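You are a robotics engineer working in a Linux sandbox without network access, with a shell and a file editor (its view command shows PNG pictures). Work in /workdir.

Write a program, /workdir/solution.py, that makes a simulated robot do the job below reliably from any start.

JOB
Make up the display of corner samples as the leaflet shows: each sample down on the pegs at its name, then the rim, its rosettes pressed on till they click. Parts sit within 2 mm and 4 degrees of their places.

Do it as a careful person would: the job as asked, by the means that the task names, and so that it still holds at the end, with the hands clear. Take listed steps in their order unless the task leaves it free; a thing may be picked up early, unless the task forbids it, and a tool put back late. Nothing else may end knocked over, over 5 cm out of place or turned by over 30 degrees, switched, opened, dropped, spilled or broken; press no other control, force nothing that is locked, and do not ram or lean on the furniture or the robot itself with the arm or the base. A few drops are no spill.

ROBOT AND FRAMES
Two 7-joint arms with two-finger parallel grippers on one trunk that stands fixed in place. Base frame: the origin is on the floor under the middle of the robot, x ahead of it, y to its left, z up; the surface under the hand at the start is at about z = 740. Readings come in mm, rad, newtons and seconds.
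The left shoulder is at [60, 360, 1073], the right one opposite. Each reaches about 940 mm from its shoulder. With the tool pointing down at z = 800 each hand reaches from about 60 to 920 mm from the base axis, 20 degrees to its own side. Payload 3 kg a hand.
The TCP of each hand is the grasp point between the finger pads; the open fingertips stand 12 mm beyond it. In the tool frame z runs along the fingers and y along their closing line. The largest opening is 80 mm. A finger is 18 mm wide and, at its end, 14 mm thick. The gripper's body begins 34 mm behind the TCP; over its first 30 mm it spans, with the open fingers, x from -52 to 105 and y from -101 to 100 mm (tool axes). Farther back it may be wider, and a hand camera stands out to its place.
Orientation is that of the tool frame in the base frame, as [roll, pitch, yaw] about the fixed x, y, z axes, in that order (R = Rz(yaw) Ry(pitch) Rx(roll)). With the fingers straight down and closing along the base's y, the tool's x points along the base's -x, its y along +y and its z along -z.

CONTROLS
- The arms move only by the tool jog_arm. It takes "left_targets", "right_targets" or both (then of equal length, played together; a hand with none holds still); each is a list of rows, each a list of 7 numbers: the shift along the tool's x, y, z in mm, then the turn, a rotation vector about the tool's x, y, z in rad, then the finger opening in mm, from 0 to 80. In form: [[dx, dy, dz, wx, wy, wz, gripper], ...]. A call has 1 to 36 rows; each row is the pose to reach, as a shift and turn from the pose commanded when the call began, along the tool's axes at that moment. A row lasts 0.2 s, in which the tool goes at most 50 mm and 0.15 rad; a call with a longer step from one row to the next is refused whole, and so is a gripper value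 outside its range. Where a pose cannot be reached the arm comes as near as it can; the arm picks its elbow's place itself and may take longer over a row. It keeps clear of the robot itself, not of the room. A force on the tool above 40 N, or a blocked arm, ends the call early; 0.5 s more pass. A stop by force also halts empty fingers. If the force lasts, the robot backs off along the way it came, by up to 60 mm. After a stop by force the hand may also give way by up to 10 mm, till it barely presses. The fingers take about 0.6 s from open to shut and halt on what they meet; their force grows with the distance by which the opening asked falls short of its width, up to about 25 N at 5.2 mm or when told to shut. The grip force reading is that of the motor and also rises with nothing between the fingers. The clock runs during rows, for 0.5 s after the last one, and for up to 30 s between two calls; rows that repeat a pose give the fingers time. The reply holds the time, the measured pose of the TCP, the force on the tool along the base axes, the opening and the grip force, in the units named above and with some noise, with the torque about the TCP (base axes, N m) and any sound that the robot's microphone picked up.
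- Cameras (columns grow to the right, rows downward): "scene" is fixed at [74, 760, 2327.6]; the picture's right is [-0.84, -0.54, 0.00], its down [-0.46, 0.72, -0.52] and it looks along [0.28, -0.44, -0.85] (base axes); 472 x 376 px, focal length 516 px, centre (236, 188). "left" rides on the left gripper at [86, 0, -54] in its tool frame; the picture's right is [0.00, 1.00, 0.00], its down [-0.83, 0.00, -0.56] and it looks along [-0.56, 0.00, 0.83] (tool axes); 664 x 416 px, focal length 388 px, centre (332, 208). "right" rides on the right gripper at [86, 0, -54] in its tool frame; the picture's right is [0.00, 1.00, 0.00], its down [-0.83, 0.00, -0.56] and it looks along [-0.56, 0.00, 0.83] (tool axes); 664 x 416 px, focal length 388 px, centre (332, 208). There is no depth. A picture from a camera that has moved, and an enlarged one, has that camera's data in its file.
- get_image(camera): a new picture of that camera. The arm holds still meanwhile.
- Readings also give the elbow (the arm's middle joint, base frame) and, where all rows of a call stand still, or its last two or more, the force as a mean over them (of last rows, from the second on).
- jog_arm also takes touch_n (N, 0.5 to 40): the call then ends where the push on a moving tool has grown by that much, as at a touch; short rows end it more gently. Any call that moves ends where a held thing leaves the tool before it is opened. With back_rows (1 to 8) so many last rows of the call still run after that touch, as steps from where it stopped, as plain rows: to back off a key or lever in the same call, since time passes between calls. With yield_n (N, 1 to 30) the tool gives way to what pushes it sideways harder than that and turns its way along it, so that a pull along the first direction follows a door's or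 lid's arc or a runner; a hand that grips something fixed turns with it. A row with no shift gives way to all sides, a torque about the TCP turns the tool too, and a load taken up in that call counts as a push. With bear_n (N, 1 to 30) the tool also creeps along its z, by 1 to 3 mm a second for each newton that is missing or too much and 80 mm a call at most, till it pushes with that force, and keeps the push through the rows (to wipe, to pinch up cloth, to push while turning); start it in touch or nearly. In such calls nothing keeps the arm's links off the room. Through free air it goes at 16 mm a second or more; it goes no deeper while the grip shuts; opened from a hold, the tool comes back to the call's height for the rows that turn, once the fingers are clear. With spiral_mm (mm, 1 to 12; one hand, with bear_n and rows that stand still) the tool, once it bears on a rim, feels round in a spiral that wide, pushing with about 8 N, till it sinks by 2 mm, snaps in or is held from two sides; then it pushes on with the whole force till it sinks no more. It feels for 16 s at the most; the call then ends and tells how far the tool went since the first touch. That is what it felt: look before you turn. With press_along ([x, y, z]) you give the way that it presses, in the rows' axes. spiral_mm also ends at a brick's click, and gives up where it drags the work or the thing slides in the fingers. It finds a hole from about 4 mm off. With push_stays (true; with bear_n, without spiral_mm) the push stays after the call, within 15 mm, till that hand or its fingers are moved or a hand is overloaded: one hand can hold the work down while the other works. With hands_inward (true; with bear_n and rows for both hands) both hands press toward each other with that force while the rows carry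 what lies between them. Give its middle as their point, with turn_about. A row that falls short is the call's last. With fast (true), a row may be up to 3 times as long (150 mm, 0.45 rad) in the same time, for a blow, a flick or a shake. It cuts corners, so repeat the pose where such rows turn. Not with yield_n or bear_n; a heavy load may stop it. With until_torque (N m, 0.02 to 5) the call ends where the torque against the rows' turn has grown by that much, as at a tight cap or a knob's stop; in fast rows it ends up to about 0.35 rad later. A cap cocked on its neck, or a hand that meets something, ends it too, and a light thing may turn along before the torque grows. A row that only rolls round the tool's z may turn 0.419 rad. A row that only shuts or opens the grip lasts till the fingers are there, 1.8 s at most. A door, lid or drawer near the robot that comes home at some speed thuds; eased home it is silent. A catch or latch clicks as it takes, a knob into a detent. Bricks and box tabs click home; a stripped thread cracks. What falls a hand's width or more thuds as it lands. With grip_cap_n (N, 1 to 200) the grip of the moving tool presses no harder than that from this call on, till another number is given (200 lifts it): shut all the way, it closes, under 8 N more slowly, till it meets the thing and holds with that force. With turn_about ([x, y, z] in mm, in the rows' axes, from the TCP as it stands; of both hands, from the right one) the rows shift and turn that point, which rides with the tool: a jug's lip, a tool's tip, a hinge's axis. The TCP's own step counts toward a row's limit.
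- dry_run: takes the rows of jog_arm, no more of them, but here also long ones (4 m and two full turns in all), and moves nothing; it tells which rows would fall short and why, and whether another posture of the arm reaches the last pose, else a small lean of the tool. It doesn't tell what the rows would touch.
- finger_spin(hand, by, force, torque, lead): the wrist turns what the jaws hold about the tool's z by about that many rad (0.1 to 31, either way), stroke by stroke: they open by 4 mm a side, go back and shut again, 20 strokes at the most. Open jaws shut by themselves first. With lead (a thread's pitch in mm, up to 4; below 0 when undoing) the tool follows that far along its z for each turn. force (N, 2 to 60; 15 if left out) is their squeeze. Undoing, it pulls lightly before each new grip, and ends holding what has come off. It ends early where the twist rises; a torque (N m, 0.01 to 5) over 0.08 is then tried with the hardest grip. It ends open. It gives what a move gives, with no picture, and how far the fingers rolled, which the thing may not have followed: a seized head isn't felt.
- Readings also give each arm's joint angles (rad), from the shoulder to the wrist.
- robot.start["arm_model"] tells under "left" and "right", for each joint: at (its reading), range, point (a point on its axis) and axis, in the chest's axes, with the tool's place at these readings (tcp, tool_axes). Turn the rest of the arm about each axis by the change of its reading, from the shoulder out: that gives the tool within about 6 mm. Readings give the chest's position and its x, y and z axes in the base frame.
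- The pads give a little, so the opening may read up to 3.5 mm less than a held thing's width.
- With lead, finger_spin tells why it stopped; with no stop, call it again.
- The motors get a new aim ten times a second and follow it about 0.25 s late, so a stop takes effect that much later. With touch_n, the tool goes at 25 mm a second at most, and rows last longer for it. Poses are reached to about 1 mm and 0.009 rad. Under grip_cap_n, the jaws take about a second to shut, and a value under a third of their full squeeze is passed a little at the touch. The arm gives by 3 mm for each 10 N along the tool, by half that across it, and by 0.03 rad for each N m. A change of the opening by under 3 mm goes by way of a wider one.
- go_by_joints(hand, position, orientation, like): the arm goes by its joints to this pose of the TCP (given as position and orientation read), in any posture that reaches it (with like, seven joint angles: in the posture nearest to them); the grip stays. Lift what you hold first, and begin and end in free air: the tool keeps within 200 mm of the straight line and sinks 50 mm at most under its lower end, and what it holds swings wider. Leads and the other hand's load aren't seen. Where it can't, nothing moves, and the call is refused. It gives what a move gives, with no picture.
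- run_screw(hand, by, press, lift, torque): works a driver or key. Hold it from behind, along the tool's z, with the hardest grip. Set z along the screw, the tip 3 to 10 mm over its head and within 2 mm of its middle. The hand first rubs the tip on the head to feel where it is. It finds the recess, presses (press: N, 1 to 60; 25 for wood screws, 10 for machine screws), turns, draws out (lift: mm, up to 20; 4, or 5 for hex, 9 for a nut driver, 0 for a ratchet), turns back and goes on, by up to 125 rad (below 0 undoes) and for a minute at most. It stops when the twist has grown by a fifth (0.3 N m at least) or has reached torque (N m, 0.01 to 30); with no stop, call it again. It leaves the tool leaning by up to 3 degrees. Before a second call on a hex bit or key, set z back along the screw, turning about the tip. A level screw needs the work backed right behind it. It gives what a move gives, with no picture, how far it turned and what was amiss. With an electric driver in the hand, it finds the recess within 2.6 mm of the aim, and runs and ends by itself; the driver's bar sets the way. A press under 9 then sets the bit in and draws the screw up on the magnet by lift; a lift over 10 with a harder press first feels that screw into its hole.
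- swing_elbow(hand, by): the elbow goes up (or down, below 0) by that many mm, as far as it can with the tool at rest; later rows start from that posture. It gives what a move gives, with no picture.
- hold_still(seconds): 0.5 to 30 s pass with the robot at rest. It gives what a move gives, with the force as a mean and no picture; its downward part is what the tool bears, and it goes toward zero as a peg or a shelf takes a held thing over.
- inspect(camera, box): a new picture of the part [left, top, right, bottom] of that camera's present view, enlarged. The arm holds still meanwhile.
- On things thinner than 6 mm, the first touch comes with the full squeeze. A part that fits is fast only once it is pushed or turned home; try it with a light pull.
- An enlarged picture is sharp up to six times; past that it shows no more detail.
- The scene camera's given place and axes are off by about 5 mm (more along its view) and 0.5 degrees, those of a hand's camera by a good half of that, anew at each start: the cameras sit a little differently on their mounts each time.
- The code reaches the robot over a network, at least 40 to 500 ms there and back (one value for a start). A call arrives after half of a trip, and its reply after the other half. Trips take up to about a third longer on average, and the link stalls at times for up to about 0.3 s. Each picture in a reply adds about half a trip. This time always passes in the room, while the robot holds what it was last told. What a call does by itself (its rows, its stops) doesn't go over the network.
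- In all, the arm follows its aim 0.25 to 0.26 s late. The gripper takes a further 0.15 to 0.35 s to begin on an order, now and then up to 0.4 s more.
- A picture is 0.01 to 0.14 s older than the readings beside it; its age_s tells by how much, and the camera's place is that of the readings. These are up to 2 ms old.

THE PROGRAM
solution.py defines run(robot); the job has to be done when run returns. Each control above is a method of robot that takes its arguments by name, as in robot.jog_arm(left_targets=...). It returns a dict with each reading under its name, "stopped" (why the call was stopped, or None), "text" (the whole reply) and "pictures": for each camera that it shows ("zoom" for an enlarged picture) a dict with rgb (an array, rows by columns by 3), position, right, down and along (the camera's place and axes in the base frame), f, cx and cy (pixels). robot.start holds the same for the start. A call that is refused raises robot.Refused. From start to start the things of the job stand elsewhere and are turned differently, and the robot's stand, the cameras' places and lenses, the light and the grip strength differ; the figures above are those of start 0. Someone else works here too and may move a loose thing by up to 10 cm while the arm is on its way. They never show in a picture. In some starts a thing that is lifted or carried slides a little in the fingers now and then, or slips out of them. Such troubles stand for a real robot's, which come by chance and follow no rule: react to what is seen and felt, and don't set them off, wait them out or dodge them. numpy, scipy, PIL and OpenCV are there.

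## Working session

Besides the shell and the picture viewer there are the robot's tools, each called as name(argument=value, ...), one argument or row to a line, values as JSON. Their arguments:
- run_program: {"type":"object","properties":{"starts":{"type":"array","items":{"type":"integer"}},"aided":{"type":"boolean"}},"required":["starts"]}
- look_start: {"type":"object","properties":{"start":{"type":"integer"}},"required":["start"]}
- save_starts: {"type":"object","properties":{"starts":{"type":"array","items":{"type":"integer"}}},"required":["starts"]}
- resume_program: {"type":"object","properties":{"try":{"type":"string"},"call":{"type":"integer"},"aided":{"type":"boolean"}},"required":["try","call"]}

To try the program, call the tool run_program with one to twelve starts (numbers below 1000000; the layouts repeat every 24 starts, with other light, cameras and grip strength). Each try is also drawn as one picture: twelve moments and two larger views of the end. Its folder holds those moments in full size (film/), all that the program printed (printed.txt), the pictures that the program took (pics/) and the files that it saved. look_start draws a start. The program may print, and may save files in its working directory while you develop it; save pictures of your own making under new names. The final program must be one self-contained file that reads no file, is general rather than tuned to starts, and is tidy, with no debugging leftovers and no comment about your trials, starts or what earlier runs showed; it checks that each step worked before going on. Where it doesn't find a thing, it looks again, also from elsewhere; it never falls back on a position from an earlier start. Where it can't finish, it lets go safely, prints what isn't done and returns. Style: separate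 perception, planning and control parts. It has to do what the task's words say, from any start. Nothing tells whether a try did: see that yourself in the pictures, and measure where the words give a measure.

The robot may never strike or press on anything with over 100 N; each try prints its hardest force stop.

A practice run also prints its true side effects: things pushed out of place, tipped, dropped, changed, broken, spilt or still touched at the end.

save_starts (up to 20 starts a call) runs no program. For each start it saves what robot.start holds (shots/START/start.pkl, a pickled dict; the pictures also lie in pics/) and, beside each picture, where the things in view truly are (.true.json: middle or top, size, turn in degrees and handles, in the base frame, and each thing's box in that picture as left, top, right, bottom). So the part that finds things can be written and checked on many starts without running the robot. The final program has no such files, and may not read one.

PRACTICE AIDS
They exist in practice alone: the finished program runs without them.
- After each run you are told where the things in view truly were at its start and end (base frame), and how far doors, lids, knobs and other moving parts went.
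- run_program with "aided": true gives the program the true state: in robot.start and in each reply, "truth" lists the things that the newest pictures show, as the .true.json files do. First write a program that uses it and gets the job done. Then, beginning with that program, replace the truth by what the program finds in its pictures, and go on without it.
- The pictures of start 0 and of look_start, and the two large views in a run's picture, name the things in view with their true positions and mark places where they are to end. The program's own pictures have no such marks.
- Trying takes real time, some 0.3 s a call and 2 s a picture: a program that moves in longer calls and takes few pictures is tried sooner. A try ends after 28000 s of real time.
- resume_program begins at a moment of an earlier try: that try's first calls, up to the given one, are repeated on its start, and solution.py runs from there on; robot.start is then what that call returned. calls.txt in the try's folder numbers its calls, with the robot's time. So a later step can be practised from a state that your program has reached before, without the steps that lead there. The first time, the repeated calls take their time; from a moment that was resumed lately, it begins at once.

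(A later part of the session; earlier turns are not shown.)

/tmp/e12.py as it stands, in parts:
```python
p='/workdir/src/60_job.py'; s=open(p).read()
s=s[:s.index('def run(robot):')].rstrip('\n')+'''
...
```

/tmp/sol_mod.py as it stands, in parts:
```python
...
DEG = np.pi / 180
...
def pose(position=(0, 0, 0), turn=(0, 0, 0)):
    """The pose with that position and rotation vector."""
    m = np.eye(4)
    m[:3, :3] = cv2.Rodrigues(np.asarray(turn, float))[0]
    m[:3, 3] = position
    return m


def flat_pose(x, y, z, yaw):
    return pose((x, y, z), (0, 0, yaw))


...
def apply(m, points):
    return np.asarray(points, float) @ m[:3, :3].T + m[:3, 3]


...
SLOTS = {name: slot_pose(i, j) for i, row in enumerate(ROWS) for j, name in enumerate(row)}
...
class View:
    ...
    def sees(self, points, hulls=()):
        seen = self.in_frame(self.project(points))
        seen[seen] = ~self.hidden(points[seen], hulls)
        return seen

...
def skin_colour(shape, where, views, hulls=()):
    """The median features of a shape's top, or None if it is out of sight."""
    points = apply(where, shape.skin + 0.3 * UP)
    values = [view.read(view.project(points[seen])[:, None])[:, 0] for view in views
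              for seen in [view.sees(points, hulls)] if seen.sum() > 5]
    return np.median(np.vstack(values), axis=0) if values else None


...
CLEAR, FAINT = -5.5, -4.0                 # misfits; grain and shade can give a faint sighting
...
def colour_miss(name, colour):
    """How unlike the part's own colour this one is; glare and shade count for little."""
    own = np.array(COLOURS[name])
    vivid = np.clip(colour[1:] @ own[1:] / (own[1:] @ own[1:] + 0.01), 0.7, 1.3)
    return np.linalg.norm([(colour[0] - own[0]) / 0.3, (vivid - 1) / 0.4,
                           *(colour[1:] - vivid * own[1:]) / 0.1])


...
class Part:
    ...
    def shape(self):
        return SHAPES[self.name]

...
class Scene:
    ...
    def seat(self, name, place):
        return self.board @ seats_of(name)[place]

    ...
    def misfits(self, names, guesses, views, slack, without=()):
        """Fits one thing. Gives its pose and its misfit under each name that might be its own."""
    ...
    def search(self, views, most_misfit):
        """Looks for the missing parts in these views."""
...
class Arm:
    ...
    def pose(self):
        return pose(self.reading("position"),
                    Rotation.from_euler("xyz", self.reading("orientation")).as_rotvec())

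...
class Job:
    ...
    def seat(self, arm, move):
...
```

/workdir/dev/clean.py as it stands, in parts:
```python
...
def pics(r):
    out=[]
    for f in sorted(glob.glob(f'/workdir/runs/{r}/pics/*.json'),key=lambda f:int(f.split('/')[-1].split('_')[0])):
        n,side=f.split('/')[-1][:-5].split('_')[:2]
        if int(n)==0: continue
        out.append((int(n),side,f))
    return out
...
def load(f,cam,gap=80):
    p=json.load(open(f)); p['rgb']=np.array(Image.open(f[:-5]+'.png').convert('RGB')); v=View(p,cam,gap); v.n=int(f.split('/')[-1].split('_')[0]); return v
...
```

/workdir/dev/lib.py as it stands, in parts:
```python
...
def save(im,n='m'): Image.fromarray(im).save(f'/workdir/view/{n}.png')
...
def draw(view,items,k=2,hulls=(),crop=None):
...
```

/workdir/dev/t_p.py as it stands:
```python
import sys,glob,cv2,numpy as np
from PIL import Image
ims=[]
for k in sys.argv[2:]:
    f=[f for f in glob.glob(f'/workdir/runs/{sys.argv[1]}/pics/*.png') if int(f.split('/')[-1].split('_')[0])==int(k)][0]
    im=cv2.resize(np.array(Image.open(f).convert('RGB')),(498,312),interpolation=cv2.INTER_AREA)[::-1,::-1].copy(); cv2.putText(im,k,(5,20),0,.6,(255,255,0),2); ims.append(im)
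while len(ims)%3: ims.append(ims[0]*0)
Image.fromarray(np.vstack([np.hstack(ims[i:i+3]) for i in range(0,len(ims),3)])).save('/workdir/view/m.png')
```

View /workdir/view/m.png

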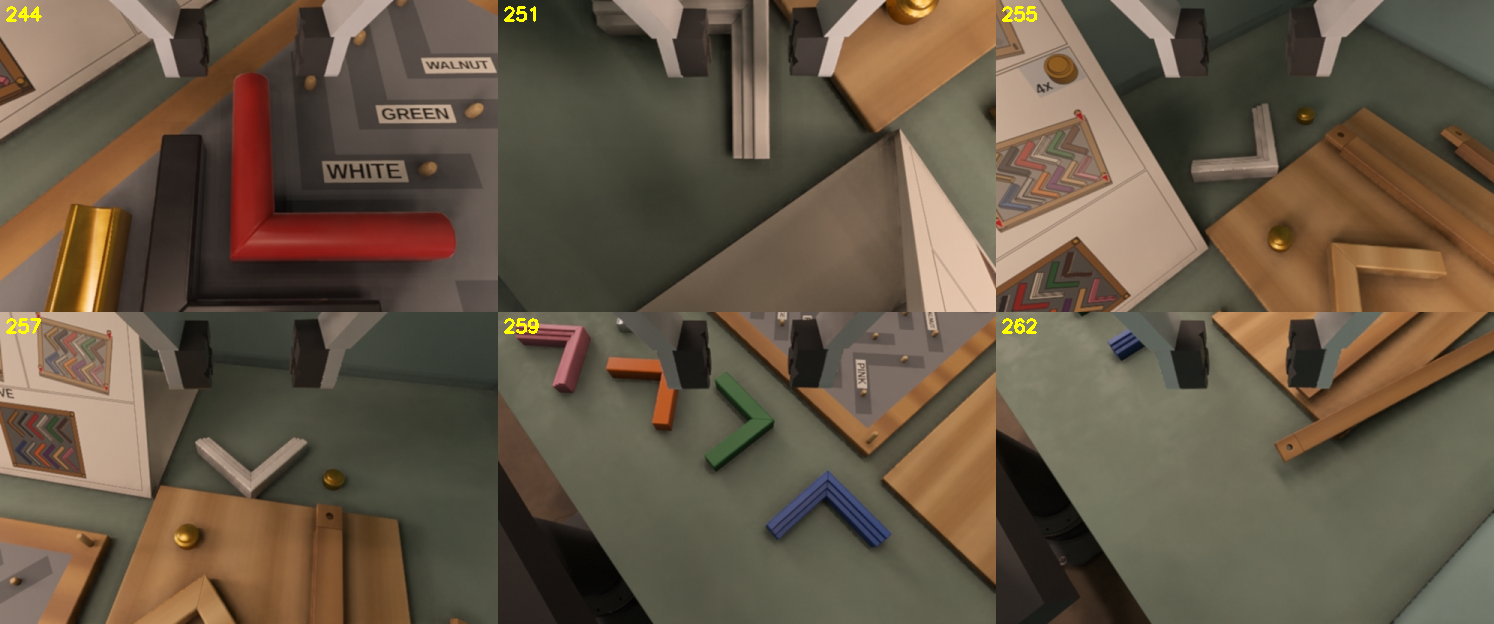

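```bash
cd /workdir; sed -n 1,242p src/30_find.py; grep -n "COLOURS\|SAMPLE_PROFILE" -A6 src/10_kit.py | head -60
```

```text
# ======================================================================================
# Perception: finding the loose parts
# ======================================================================================

CELL = 2.0
ALONG_X, ALONG_Y, HOLE, WOOD = range(4)
# Outlines seen from above, as strokes (what is seen, from, to, offset, weight) about the origin.
OUTLINES = {
    "sample": [stroke for d in (ALONG_X, ALONG_Y) for stroke in (
        (d, 4, 82, 0, 1), (d, 22, 82, 18, 1), (d, 2, 16, 85, 0.7))],
    **{kind: [(WOOD, 8 - n / 2, n / 2 - 8, 0, 1)] + [stroke for s in (1, -1) for stroke in (
        (ALONG_X, 8 - n / 2, n / 2 - 8, s * 11, 1), (ALONG_Y, -8, 8, s * n / 2, 0.3),
        (HOLE, s * (n / 2 - 11), s * (n / 2 - 11), 0, 0.8))] for kind, n in RAIL_LENGTH.items()},
}
UNSEEN = 0.35
LEAN_DOUBT, TUMBLE_DOUBT = 0.1, 0.17      # what a leaning fit gains from its freedom alone
GILT_DOUBT = 0.12                         # and a rosette's fit from the gleams on gilt
LEAST_QUALITY, MOST_MISS = 0.42, 5.0      # of its edges and its colour, for a sighting to count
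CLEAR, FAINT = -5.5, -4.0                 # misfits; grain and shade can give a faint sighting
NAME_DOUBT = 1.5      # how much worse than the best name a thing's own may suit it
# How far a part may have moved between the pads, in the gripped spot's frame: as a rule, and at worst.
PLAY_IN_HAND = {"sample": ([2, 1, 2, 0.005, 0.05, 0.02], [10, 1, 7, 0.1, 0.35, 0.04]),
                "short": ([0, 1, 3, 0.005, 0.04, 0.01], [0, 2, 6, 0.3, 0.2, 0.02]),
                "long": ([0, 1, 3, 0.005, 0.04, 0.01], [0, 2, 6, 0.3, 0.2, 0.02]),
                "rosette": ([2, 1, 0, 0, 0, 0], [5, 1, 4, 0, 0.3, 0])}


def soften(values, half):
    return values ** 2 / (values ** 2 + half ** 2)


def spot_map(channel, inner, outer):
    """By how much the disc round each cell exceeds nearly all of a ring round it."""
    disc = cv2.GaussianBlur(channel, (0, 0), inner / CELL)
    smooth = cv2.GaussianBlur(channel, (0, 0), 0.6)
    ring = [np.roll(smooth, np.rint(p[:2]).astype(int), (0, 1)) for p in circle(0, 0, 0, outer / CELL, 12)]
    return np.maximum(disc - np.sort(ring, axis=0)[-2], 0)


def edge_maps(values):
    """How plainly each cell lies on or beside an edge along x, and one along y."""
    slopes = [cv2.Sobel(values, -1, 1 - axis, axis, ksize=1) for axis in (0, 1)]
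    maps = []
    for axis in (0, 1):
        across, along = (np.sqrt(cv2.transform(cv2.blur(slope, (1, 5) if axis == 0 else (5, 1)) ** 2,
                                               np.ones((1, 3))))
                         for slope in (slopes[axis], slopes[1 - axis]))
        strength = soften(np.maximum(across - 2 * along, 0), 0.1)
        maps.append(cv2.dilate(strength, np.ones((1, 3) if axis == 0 else (3, 1))))
    return maps


def outline_score(sums, strokes, quarter, pad):
    """The mean over the strokes, turned by so many quarter turns, for the origin at each cell."""
    rows, columns = np.array(sums[0][0].shape) - 2 * pad
    turn = np.linalg.matrix_power([[0, -1], [1, 0]], quarter)
    score = 0
    for kind, start, end, offset, weight in strokes:
        ends = np.array([(start, offset), (end, offset)])[:, ::-1 if kind == ALONG_Y else 1] @ turn.T
        low, high = np.sort(np.rint(ends / CELL).astype(int), axis=0) + pad
        axis = (quarter + (kind == ALONG_Y)) % 2
        table = sums[axis if kind < HOLE else kind][axis]
        low[axis] -= 1
        total = [table[i:i + rows, j:j + columns] for i, j in (low, high)]
        score = score + (total[1] - total[0]) * (weight / (high[axis] - low[axis]))
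    return score / sum(stroke[4] for stroke in strokes)


def peaks(score, least, apart):
    tops = (score > least) & (score >= cv2.dilate(score, np.ones((apart, apart))))
    return np.argwhere(tops)


def outline_hints(view, kinds, z):
    """Places on the level z where the view shows such outlines: (score, kind, pose)."""
    if not kinds:
        return []
    grid = grid_under(view, z, CELL)
    values, valid = top_view(view, grid, z)
    holes = cv2.dilate(soften(spot_map(-values[..., 0], 1.2, 7), 0.15), np.ones((5, 5)))
    marks = np.array([holes, np.clip(4 * warmth(values) - 1, 0, 1), valid], np.float32)
    size, pad = int(np.hypot(*grid.shape)), int(RAIL_LENGTH["long"] / 2 / CELL) + 3
    hints = []
    for angle in np.arange(0, 90, 2 if set(kinds) & set(RAIL_LENGTH) else 5) * DEG:
        turn = pose(turn=angle * UP)[:2, :2]
        origin = np.array(grid.shape) / 2 - turn @ [size / 2, size / 2]
        warp = np.c_[turn[::-1, ::-1], origin[::-1]]
        turned, holes, wood, known = (
            cv2.warpAffine(image, warp, (size, size), flags=cv2.WARP_INVERSE_MAP | cv2.INTER_LINEAR)
            for image in (values, *marks))
        known = cv2.erode(known, np.ones((5, 5))) > 0.99
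        maps = [np.where(known, m, np.float32(UNSEEN)) for m in (*edge_maps(turned), holes, wood)]
        sums = [[np.pad(m, pad, constant_values=UNSEEN).cumsum(axis) for axis in (0, 1)] for m in maps]
        for kind in kinds:
            for quarter in range(4 if kind == "sample" else 2):
                score = outline_score(sums, OUTLINES[kind], quarter, pad).astype(np.float32)
                for cell in peaks(score, 0.6, 7):
                    x, y = grid.low + (turn @ cell + origin) * CELL
                    hints.append((score[tuple(cell)], kind,
                                  flat_pose(x, y, z, angle + quarter * np.pi / 2)))
    return hints


def rosette_hints(view, z):
    """Places on the level z where the view shows a small patch as yellow as brass."""
    grid = grid_under(view, z, CELL)
    values, valid = top_view(view, grid, z)
    yellow = np.where(valid, -values[..., 2], np.median(-values[..., 2][valid]))
    score = soften(spot_map(yellow, 5, 17), 0.12) * valid
    return [(score[tuple(cell)], "rosette", flat_pose(*grid.low + cell * CELL, z, 0))
            for cell in peaks(score, 0.35, 7)]


def covered_share(shape, where, other_shape, other_where):
    """How much of one shape lies within the other's outline, seen from above."""
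    local = apply(inverse(other_where) @ where, shape.skin)[:, None, :2]
    inside = np.abs(local - other_shape.boxes[:, :2]) < other_shape.boxes[:, 3:5]
    return inside.all(2).any(1).mean()


def best_views(shape, where, views):
    """The few views that show the shape largest and most fully."""
    points = apply(where, shape.skin)
    middle = points.mean(0)
    shares = [view.sees(points).mean() for view in views]
    worth = [share * view.f * (view.eye - middle)[2] / np.sum((view.eye - middle) ** 2)
             for view, share in zip(views, shares)]
    return [views[k] for k in np.argsort(worth)[::-1][:4] if shares[k] > 0.3]


def stuck_share(shape, where, hulls):
    """How much of the shape's core would stick in these hulls at that pose."""
    core = apply(where, shape.middle + 0.72 * (shape.points[::3] - shape.middle))
    return np.any([(core @ planes[:, :3].T + planes[:, 3]).max(1) < 0 for planes in hulls], axis=0).mean()


def rosette_fit(start, views, hulls, shift, play):
    """The fit of a rosette from the nearest free spot to that pose. One that sticks in something is worth less."""
    shape = SHAPES["rosette"]
    if stuck_share(shape, start, hulls):
        starts = [start] + [pose(way) @ start for far in (3.5, 7) for way in circle(0, 0, 0, far, 8)]
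        start = min(starts, key=lambda other: stuck_share(shape, other, hulls))
    spread = [shift, shift, 2 * bool(play), play, play, 0]
    fit = fit_shape(shape, start, views, spread, hulls, start @ pose(shape.middle) if play else None)
    fit.quality -= 0.7 * stuck_share(shape, fit.pose, hulls)
    return fit


def tumbled_fit(flats, views, hulls):
    """The best fit of a rosette that leans, lies on its side or lies upside down about one of these poses."""
    shape, fits = SHAPES["rosette"], []
    for flat in flats:
        middle = apply(flat, shape.middle)
        ray = (middle - views[0].eye) / (middle - views[0].eye)[2]
        for tilt, count, play in ((35, 6, 0.35), (90, 8, 0.3), (180, 1, 1e-4)):
            for way in circle(0, 0, 0, tilt * DEG, count):
                start = pose(turn=way) @ pose(-shape.middle)
                rise = flat[2, 3] - middle[2] - apply(start, shape.points)[:, 2].min()
                fits.append(rosette_fit(pose(middle + rise * ray) @ start, views, hulls, 5, play))
    fits.sort(key=lambda fit: -fit.quality)
    fits += [rosette_fit(fit.pose, views, hulls, 3, 0.25) for fit in fits[:4] if tilt_of(fit.pose) < 179 * DEG]
    return max(fits, key=lambda fit: fit.quality)


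def slid_fit(name, fit, views, hulls):
    """The best of this fit and of those farther along the part, where most of its edges fit as well."""
    ways = np.eye(3)[:2 if name in SLOTS else 1]
    fits = [fit_shape(SHAPES[name], fit.pose @ pose(way * far), views, [4, 4, 0, 0, 0, 0.01], hulls)
            for way in ways for far in (-16, -8, 8, 16)]
    best = max(fits, key=lambda fit: fit.quality)
    return best if best.quality > fit.quality + 0.03 else fit


def leaning_fit(name, flat, views, hulls, turn):
    """The best fit of a sample or a rail that is propped on something about that pose."""
    shape = SHAPES[name]
    lever = np.abs(shape.points - shape.middle).max(0)
    spread = [4, 4, 5, min(6 / lever[1], 0.25), min(8 / lever[0], 0.25), turn]
    starts = [flat]
    if name in RAIL_LENGTH:
        starts += [raised(flat, 4) @ pose(shape.middle, (angle, 0, 0)) @ pose(-shape.middle)
                   for angle in (-0.45, 0.45)]
    return max((fit_shape(shape, start, views, spread, hulls, start @ pose(shape.middle)) for start in starts),
               key=lambda fit: fit.quality)


def resting_fit(name, guesses, views, hulls, slack, lies_evenly):
    """The fit of a part that lies flat as in one of the guesses or, failing that, leans.

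    lies_evenly tells of a flat pose whether there is nothing about for the part to lean on.
    """
    shape = SHAPES[name]
    turn = min(slack / np.abs(shape.points - shape.middle)[:, 0].max(), 0.15)
    fits = [rosette_fit(guess, views, hulls, slack, 0) if name == "rosette"
            else fit_shape(shape, guess, views, [slack, slack, 0, 0, 0, turn], hulls) for guess in guesses]
    flat = max(fits, key=lambda fit: fit.quality + 0.08 * lies_evenly(fit.pose))
    level = [guess for guess in guesses if tilt_of(guess) < 0.01]
    if name == "rosette":
        if flat.quality > 0.65 and tilt_of(flat.pose) < 0.01:
            return flat
        leaning = tumbled_fit(level, views, hulls)
        plausible = tilt_of(leaning.pose) > 15 * DEG
    else:
        if flat.quality < 0.75:
            flat = slid_fit(name, flat, views, hulls)
        if flat.quality > (LEAST_QUALITY if lies_evenly(flat.pose) else 0.8):
            return flat
        leaning = leaning_fit(name, flat.pose, views, hulls, turn / 2)
        underside = apply(leaning.pose, shape.skin * [1, 1, 0])[:, 2]
        off_level = np.ptp(underside) > 3 or underside.min() > flat.pose[2, 3] + 4
        plausible = off_level and underside.max() > min(guess[2, 3] for guess in level) + 4.5
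    leaning.quality -= (TUMBLE_DOUBT if name == "rosette" else LEAN_DOUBT) * (tilt_of(flat.pose) < 0.01)
    return leaning if plausible and leaning.quality > flat.quality else flat


def held_fit(name, pivot, where, gripped, view):
    """The fit of a part between the pads, where it may have slid down and drooped.

    pivot: a frame between the pads, in the part's; where, gripped: the part in the tool's frame, last and at first.
    """
    def fit_from(start, spread):
        return fit_shape(SHAPES[name], view.tool @ start, [view], spread, frame=view.tool @ start @ pivot)

    usual, worst = PLAY_IN_HAND[kind_of(name)]
    fit, others = fit_from(where, usual), [fit_from(where, worst)]
    if name != "rosette" and max(fit.quality, others[0].quality) < 0.82:
        heavy_side = np.copysign(1, apply(inverse(pivot), SHAPES[name].middle)[0])
        slips = [pose(-sink * UP, (0, heavy_side * droop * DEG, 0)) for sink in (0, 4, 8) for droop in range(-8, 41, 8)]
        others += [fit_from(gripped @ pivot @ slip @ inverse(pivot), np.multiply(usual, [1.5, 1, 1.5, 6, 2, 1]))
                   for slip in slips]
    best = max(others, key=lambda other: other.quality)
    return best if best.quality > fit.quality + 0.06 else fit


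def colour_miss(name, colour):
    """How unlike the part's own colour this one is; glare and shade count for little."""
    own = np.array(COLOURS[name])
    vivid = np.clip(colour[1:] @ own[1:] / (own[1:] @ own[1:] + 0.01), 0.7, 1.3)
    return np.linalg.norm([(colour[0] - own[0]) / 0.3, (vivid - 1) / 0.4,
                           *(colour[1:] - vivid * own[1:]) / 0.1])


19:SAMPLE_PROFILE = {"gold": "cove", "silver": "cove", "white": "step", "blue": "step", "pink": "step",
20-                  "red": "round", "walnut": "round", "plum": "round",
21-                  "black": "flat", "green": "flat", "orange": "flat", "pine": "flat"}
22-
23-# Their colours against the board's felt: brightness, red against green, blue against green.
24:COLOURS = {"gold": (-0.25, 0.26, -0.9), "black": (-0.88, 0.05, -0.04), "red": (-0.4, 0.95, -0.08),
25-           "white": (0.35, 0.02, -0.04), "green": (-0.43, -0.48, -0.4), "walnut": (-0.47, 0.22, -0.13),
26-           "blue": (-0.35, -0.27, 0.48), "silver": (0.17, -0.01, -0.01), "orange": (-0.25, 0.56, -0.76),
27-           "plum": (-0.29, 0.41, 0.47), "pine": (0.12, 0.17, -0.36), "pink": (0.25, 0.36, 0.1),
28-           "short": (-0.2, 0.26, -0.39), "long": (-0.2, 0.26, -0.39), "rosette": (-0.6, 0.18, -0.75)}
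29-KIT = [*ROWS[0], *ROWS[1], *["short"] * 2, *["long"] * 2, *["rosette"] * 4]
30-
--
220:SHAPES = {**{name: SAMPLE_SHAPES[profile] for name, profile in SAMPLE_PROFILE.items()},
221-          "short": rail_shape("short"), "long": rail_shape("long"), "rosette": rosette_shape()}
222-OVERTURNED = {kind: rail_shape(kind, overturned=True) for kind in RAIL_LENGTH}
223-BOARD, LEAFLET = board_shape(), leaflet_shape()
224-SLAB = slab_shape()
225-
226-
```

```bash
cd /workdir; cat > dev/t_w125.py <<'E'
from clean import *
r='051_start125'; sc,cams,W=pickle.load(open(f'/tmp/sv_{r}.pkl','rb')); P={n:(s,f) for n,s,f in pics(r)}
def V(*ns,gap=38): return [load(P[n][1],cams[P[n][0]],gap) for n in ns]
w=[p for p in sc.parts if p.name=='white'][0]; s=[p for p in sc.parts if p.name=='silver'][0]
def rep(tag,part,vs,where=None):
    where=part.pose if where is None else where
    m=sc.misfits(sorted(SLOTS),[where],vs,7,[part]); 
    print(tag,skin_colour(part.shape,where,vs,[]),{k:round(float(c),1) for k,(_,c) in m.items()},{k:round(float(colour_miss(k,skin_colour(part.shape,where,vs,[]))),1) for k in ('white','silver')},flush=True)
rep('white W',w,W); rep('white 251',w,V(251)); rep('white 255,257',w,V(255,257,gap=40)); rep('silver W',s,W)
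sw=flat_pose(405,79,sc.table,135*DEG)@pose((-42.5,-42.5,0))
for n in P:
    if n>258:
        v=V(n)[0]
        if v.sees(apply(sw,s.shape.skin)).mean()>.9: rep(f'silver {n}',s,[v],sw)
        if v.sees(apply(w.pose,s.shape.skin)).mean()>.9: rep(f'white {n}',w,[v])
    if n>330: break
E
timeout 300 dev/py t_w125.py
```

```text
white W [ 0.3   0.01 -0.04] {'black': -3.5, 'blue': -1.2, 'green': -2.5, 'pine': -4.9, 'pink': -3.2, 'silver': -4.6, 'walnut': -5.0, 'white': -5.2} {'white': 0.8, 'silver': 0.9}
white 251 [-0.    0.02 -0.05] {'black': -2.5, 'blue': -3.5, 'green': -1.1, 'pine': -3.3, 'pink': -5.3, 'plum': -2.4, 'silver': -4.8, 'walnut': -4.9, 'white': -6.8} {'white': 1.4, 'silver': 1.1}
white 255,257 [ 0.13  0.02 -0.05] {'black': -3.6, 'blue': -1.8, 'green': -2.4, 'pine': -4.7, 'pink': -3.7, 'plum': -2.8, 'silver': -4.2, 'walnut': -5.1, 'white': -5.4} {'white': 1.1, 'silver': 0.9}
silver W [ 0.28 -0.01 -0.01] {'black': -3.4, 'blue': -2.0, 'green': -2.4, 'pine': -4.3, 'pink': -3.5, 'plum': -2.0, 'silver': -6.5, 'walnut': -3.9, 'white': -5.4} {'white': 0.8, 'silver': 0.8}
white 268 [ 0.25  0.02 -0.04] {'black': -4.3, 'blue': -1.3, 'green': -3.3, 'pine': -5.6, 'pink': -3.3, 'plum': -3.6, 'walnut': -5.7, 'white': -5.2} {'white': 0.8, 'silver': 0.9}
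silver 276 [ 0.3   0.   -0.01] {'black': -4.6, 'blue': -2.8, 'green': -3.4, 'pine': -5.6, 'pink': -4.5, 'plum': -2.3, 'silver': -7.4, 'walnut': -4.1, 'white': -6.4} {'white': 0.8, 'silver': 0.9}
white 298 [ 0.34  0.02 -0.04] {'black': -3.8, 'blue': -0.8, 'green': -2.8, 'pine': -5.2, 'pink': -2.9, 'walnut': -4.8, 'white': -4.9} {'white': 0.8, 'silver': 1.0}
white 300 [ 0.21  0.02 -0.05] {'black': -2.9, 'blue': -1.7, 'green': -1.8, 'pine': -4.2, 'pink': -3.8, 'plum': -3.1, 'silver': -4.4, 'walnut': -5.3, 'white': -5.6} {'white': 0.9, 'silver': 0.9}
silver 320 [ 0.05  0.01 -0.01] {'black': -2.2, 'blue': -2.1, 'green': -0.8, 'pine': -2.7, 'pink': -3.7, 'plum': -1.8, 'silver': -6.6, 'walnut': -3.9, 'white': -5.3} {'white': 1.3, 'silver': 0.9}
white 332 [ 0.25  0.02 -0.04] {'black': -4.0, 'blue': -0.7, 'green': -2.9, 'pine': -5.3, 'pink': -2.7, 'plum': -2.7, 'walnut': -4.8, 'white': -4.6} {'white': 0.8, 'silver': 0.9}
```

```bash
cd /workdir; cat > dev/t_w125b.py <<'E'
from clean import *
r='051_start125'; sc,cams,W=pickle.load(open(f'/tmp/sv_{r}.pkl','rb')); P={n:(s,f) for n,s,f in pics(r)}
def V(*ns,gap=40): return [load(P[n][1],cams[P[n][0]],gap) for n in ns]
N={p.name:p for p in sc.parts}
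def put(n,x,y,yaw,z=0): N[n].pose=flat_pose(x,y,sc.table+z,yaw*DEG)@pose((-42.5,-42.5,0))
for n in ('gold','black','red'): N[n].place=0; N[n].pose=sc.seat(n,0)
put('green',410,-161,90); put('walnut',580,180,138,11); put('blue',411,-325,180); put('silver',405,79,135); put('orange',359,-71,135); put('pink',299,49,135)
w=N['white']; p0=w.pose; ims=[draw(v,[(w.shape,p0)],k=2)[:700] for v in V(251,gap=38)+V(257)]
save(np.hstack([i[:,250:1100] for i in ims]))
for ns in ([255,257],[n for n in P if 322<n<338],[n for n in P if 338<n<354]):
    w.pose=None; vs=V(*ns); sc.search(vs,FAINT); print(ns,None if w.pose is None else w.middle,flush=True)
E
timeout 300 dev/py t_w125b.py
```

```text
[255, 257] [ 905.57 -411.21  751.19]
[324, 326, 328, 330, 332, 334, 336] [ 905.92 -410.67  751.19]
[340, 342, 344, 346, 348, 350, 352] None
```

View /workdir/view/m.png

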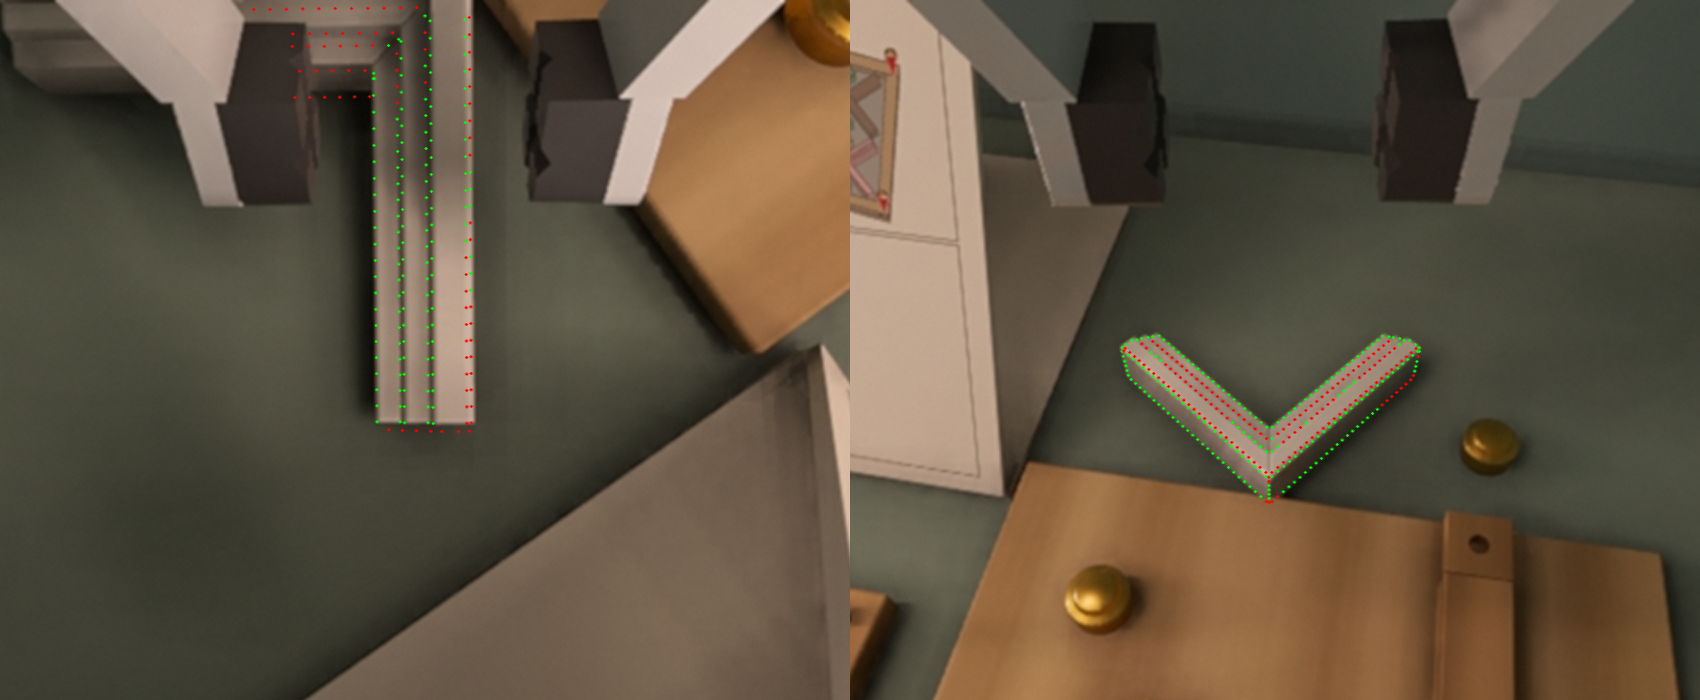

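```bash
cd /workdir; python3 dev/t_p.py 051_start128 187 192 194 202 208 213 220 232 234 242 244 252; awk '$1>=150 && $1<=200' runs/051_start128/calls.txt | tr '\n' ';'
```

```text
150 300.6 s jog_arm;151 300.9 s get_image;152 308.0 s go_by_joints;153 311.9 s go_by_joints;154 313.1 s jog_arm;155 313.4 s get_image;156 315.3 s jog_arm;157 317.7 s jog_arm;158 319.3 s jog_arm;159 321.8 s jog_arm;160 322.1 s get_image;161 324.7 s go_by_joints;162 324.9 s get_image;163 328.1 s jog_arm;164 330.5 s jog_arm;165 332.0 s jog_arm;166 334.4 s jog_arm;167 339.5 s go_by_joints;168 341.2 s jog_arm;169 341.4 s get_image;170 343.5 s jog_arm;171 345.8 s jog_arm;172 347.4 s jog_arm;173 349.8 s jog_arm;174 350.2 s get_image;175 354.6 s go_by_joints;176 356.4 s jog_arm;177 359.1 s go_by_joints;178 361.7 s go_by_joints;179 362.0 s get_image;180 364.8 s go_by_joints;181 365.0 s get_image;182 383.5 s go_by_joints;183 387.9 s go_by_joints;184 389.4 s jog_arm;185 389.6 s get_image;186 393.0 s go_by_joints;187 393.2 s get_image;188 397.1 s go_by_joints;189 397.4 s get_image;190 400.3 s go_by_joints;191 400.5 s get_image;192 402.6 s jog_arm;193 404.9 s jog_arm;194 406.5 s jog_arm;195 409.0 s jog_arm;196 409.2 s get_image;197 413.3 s go_by_joints;198 413.5 s get_image;199 416.1 s jog_arm;200 417.5 s jog_arm;
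```

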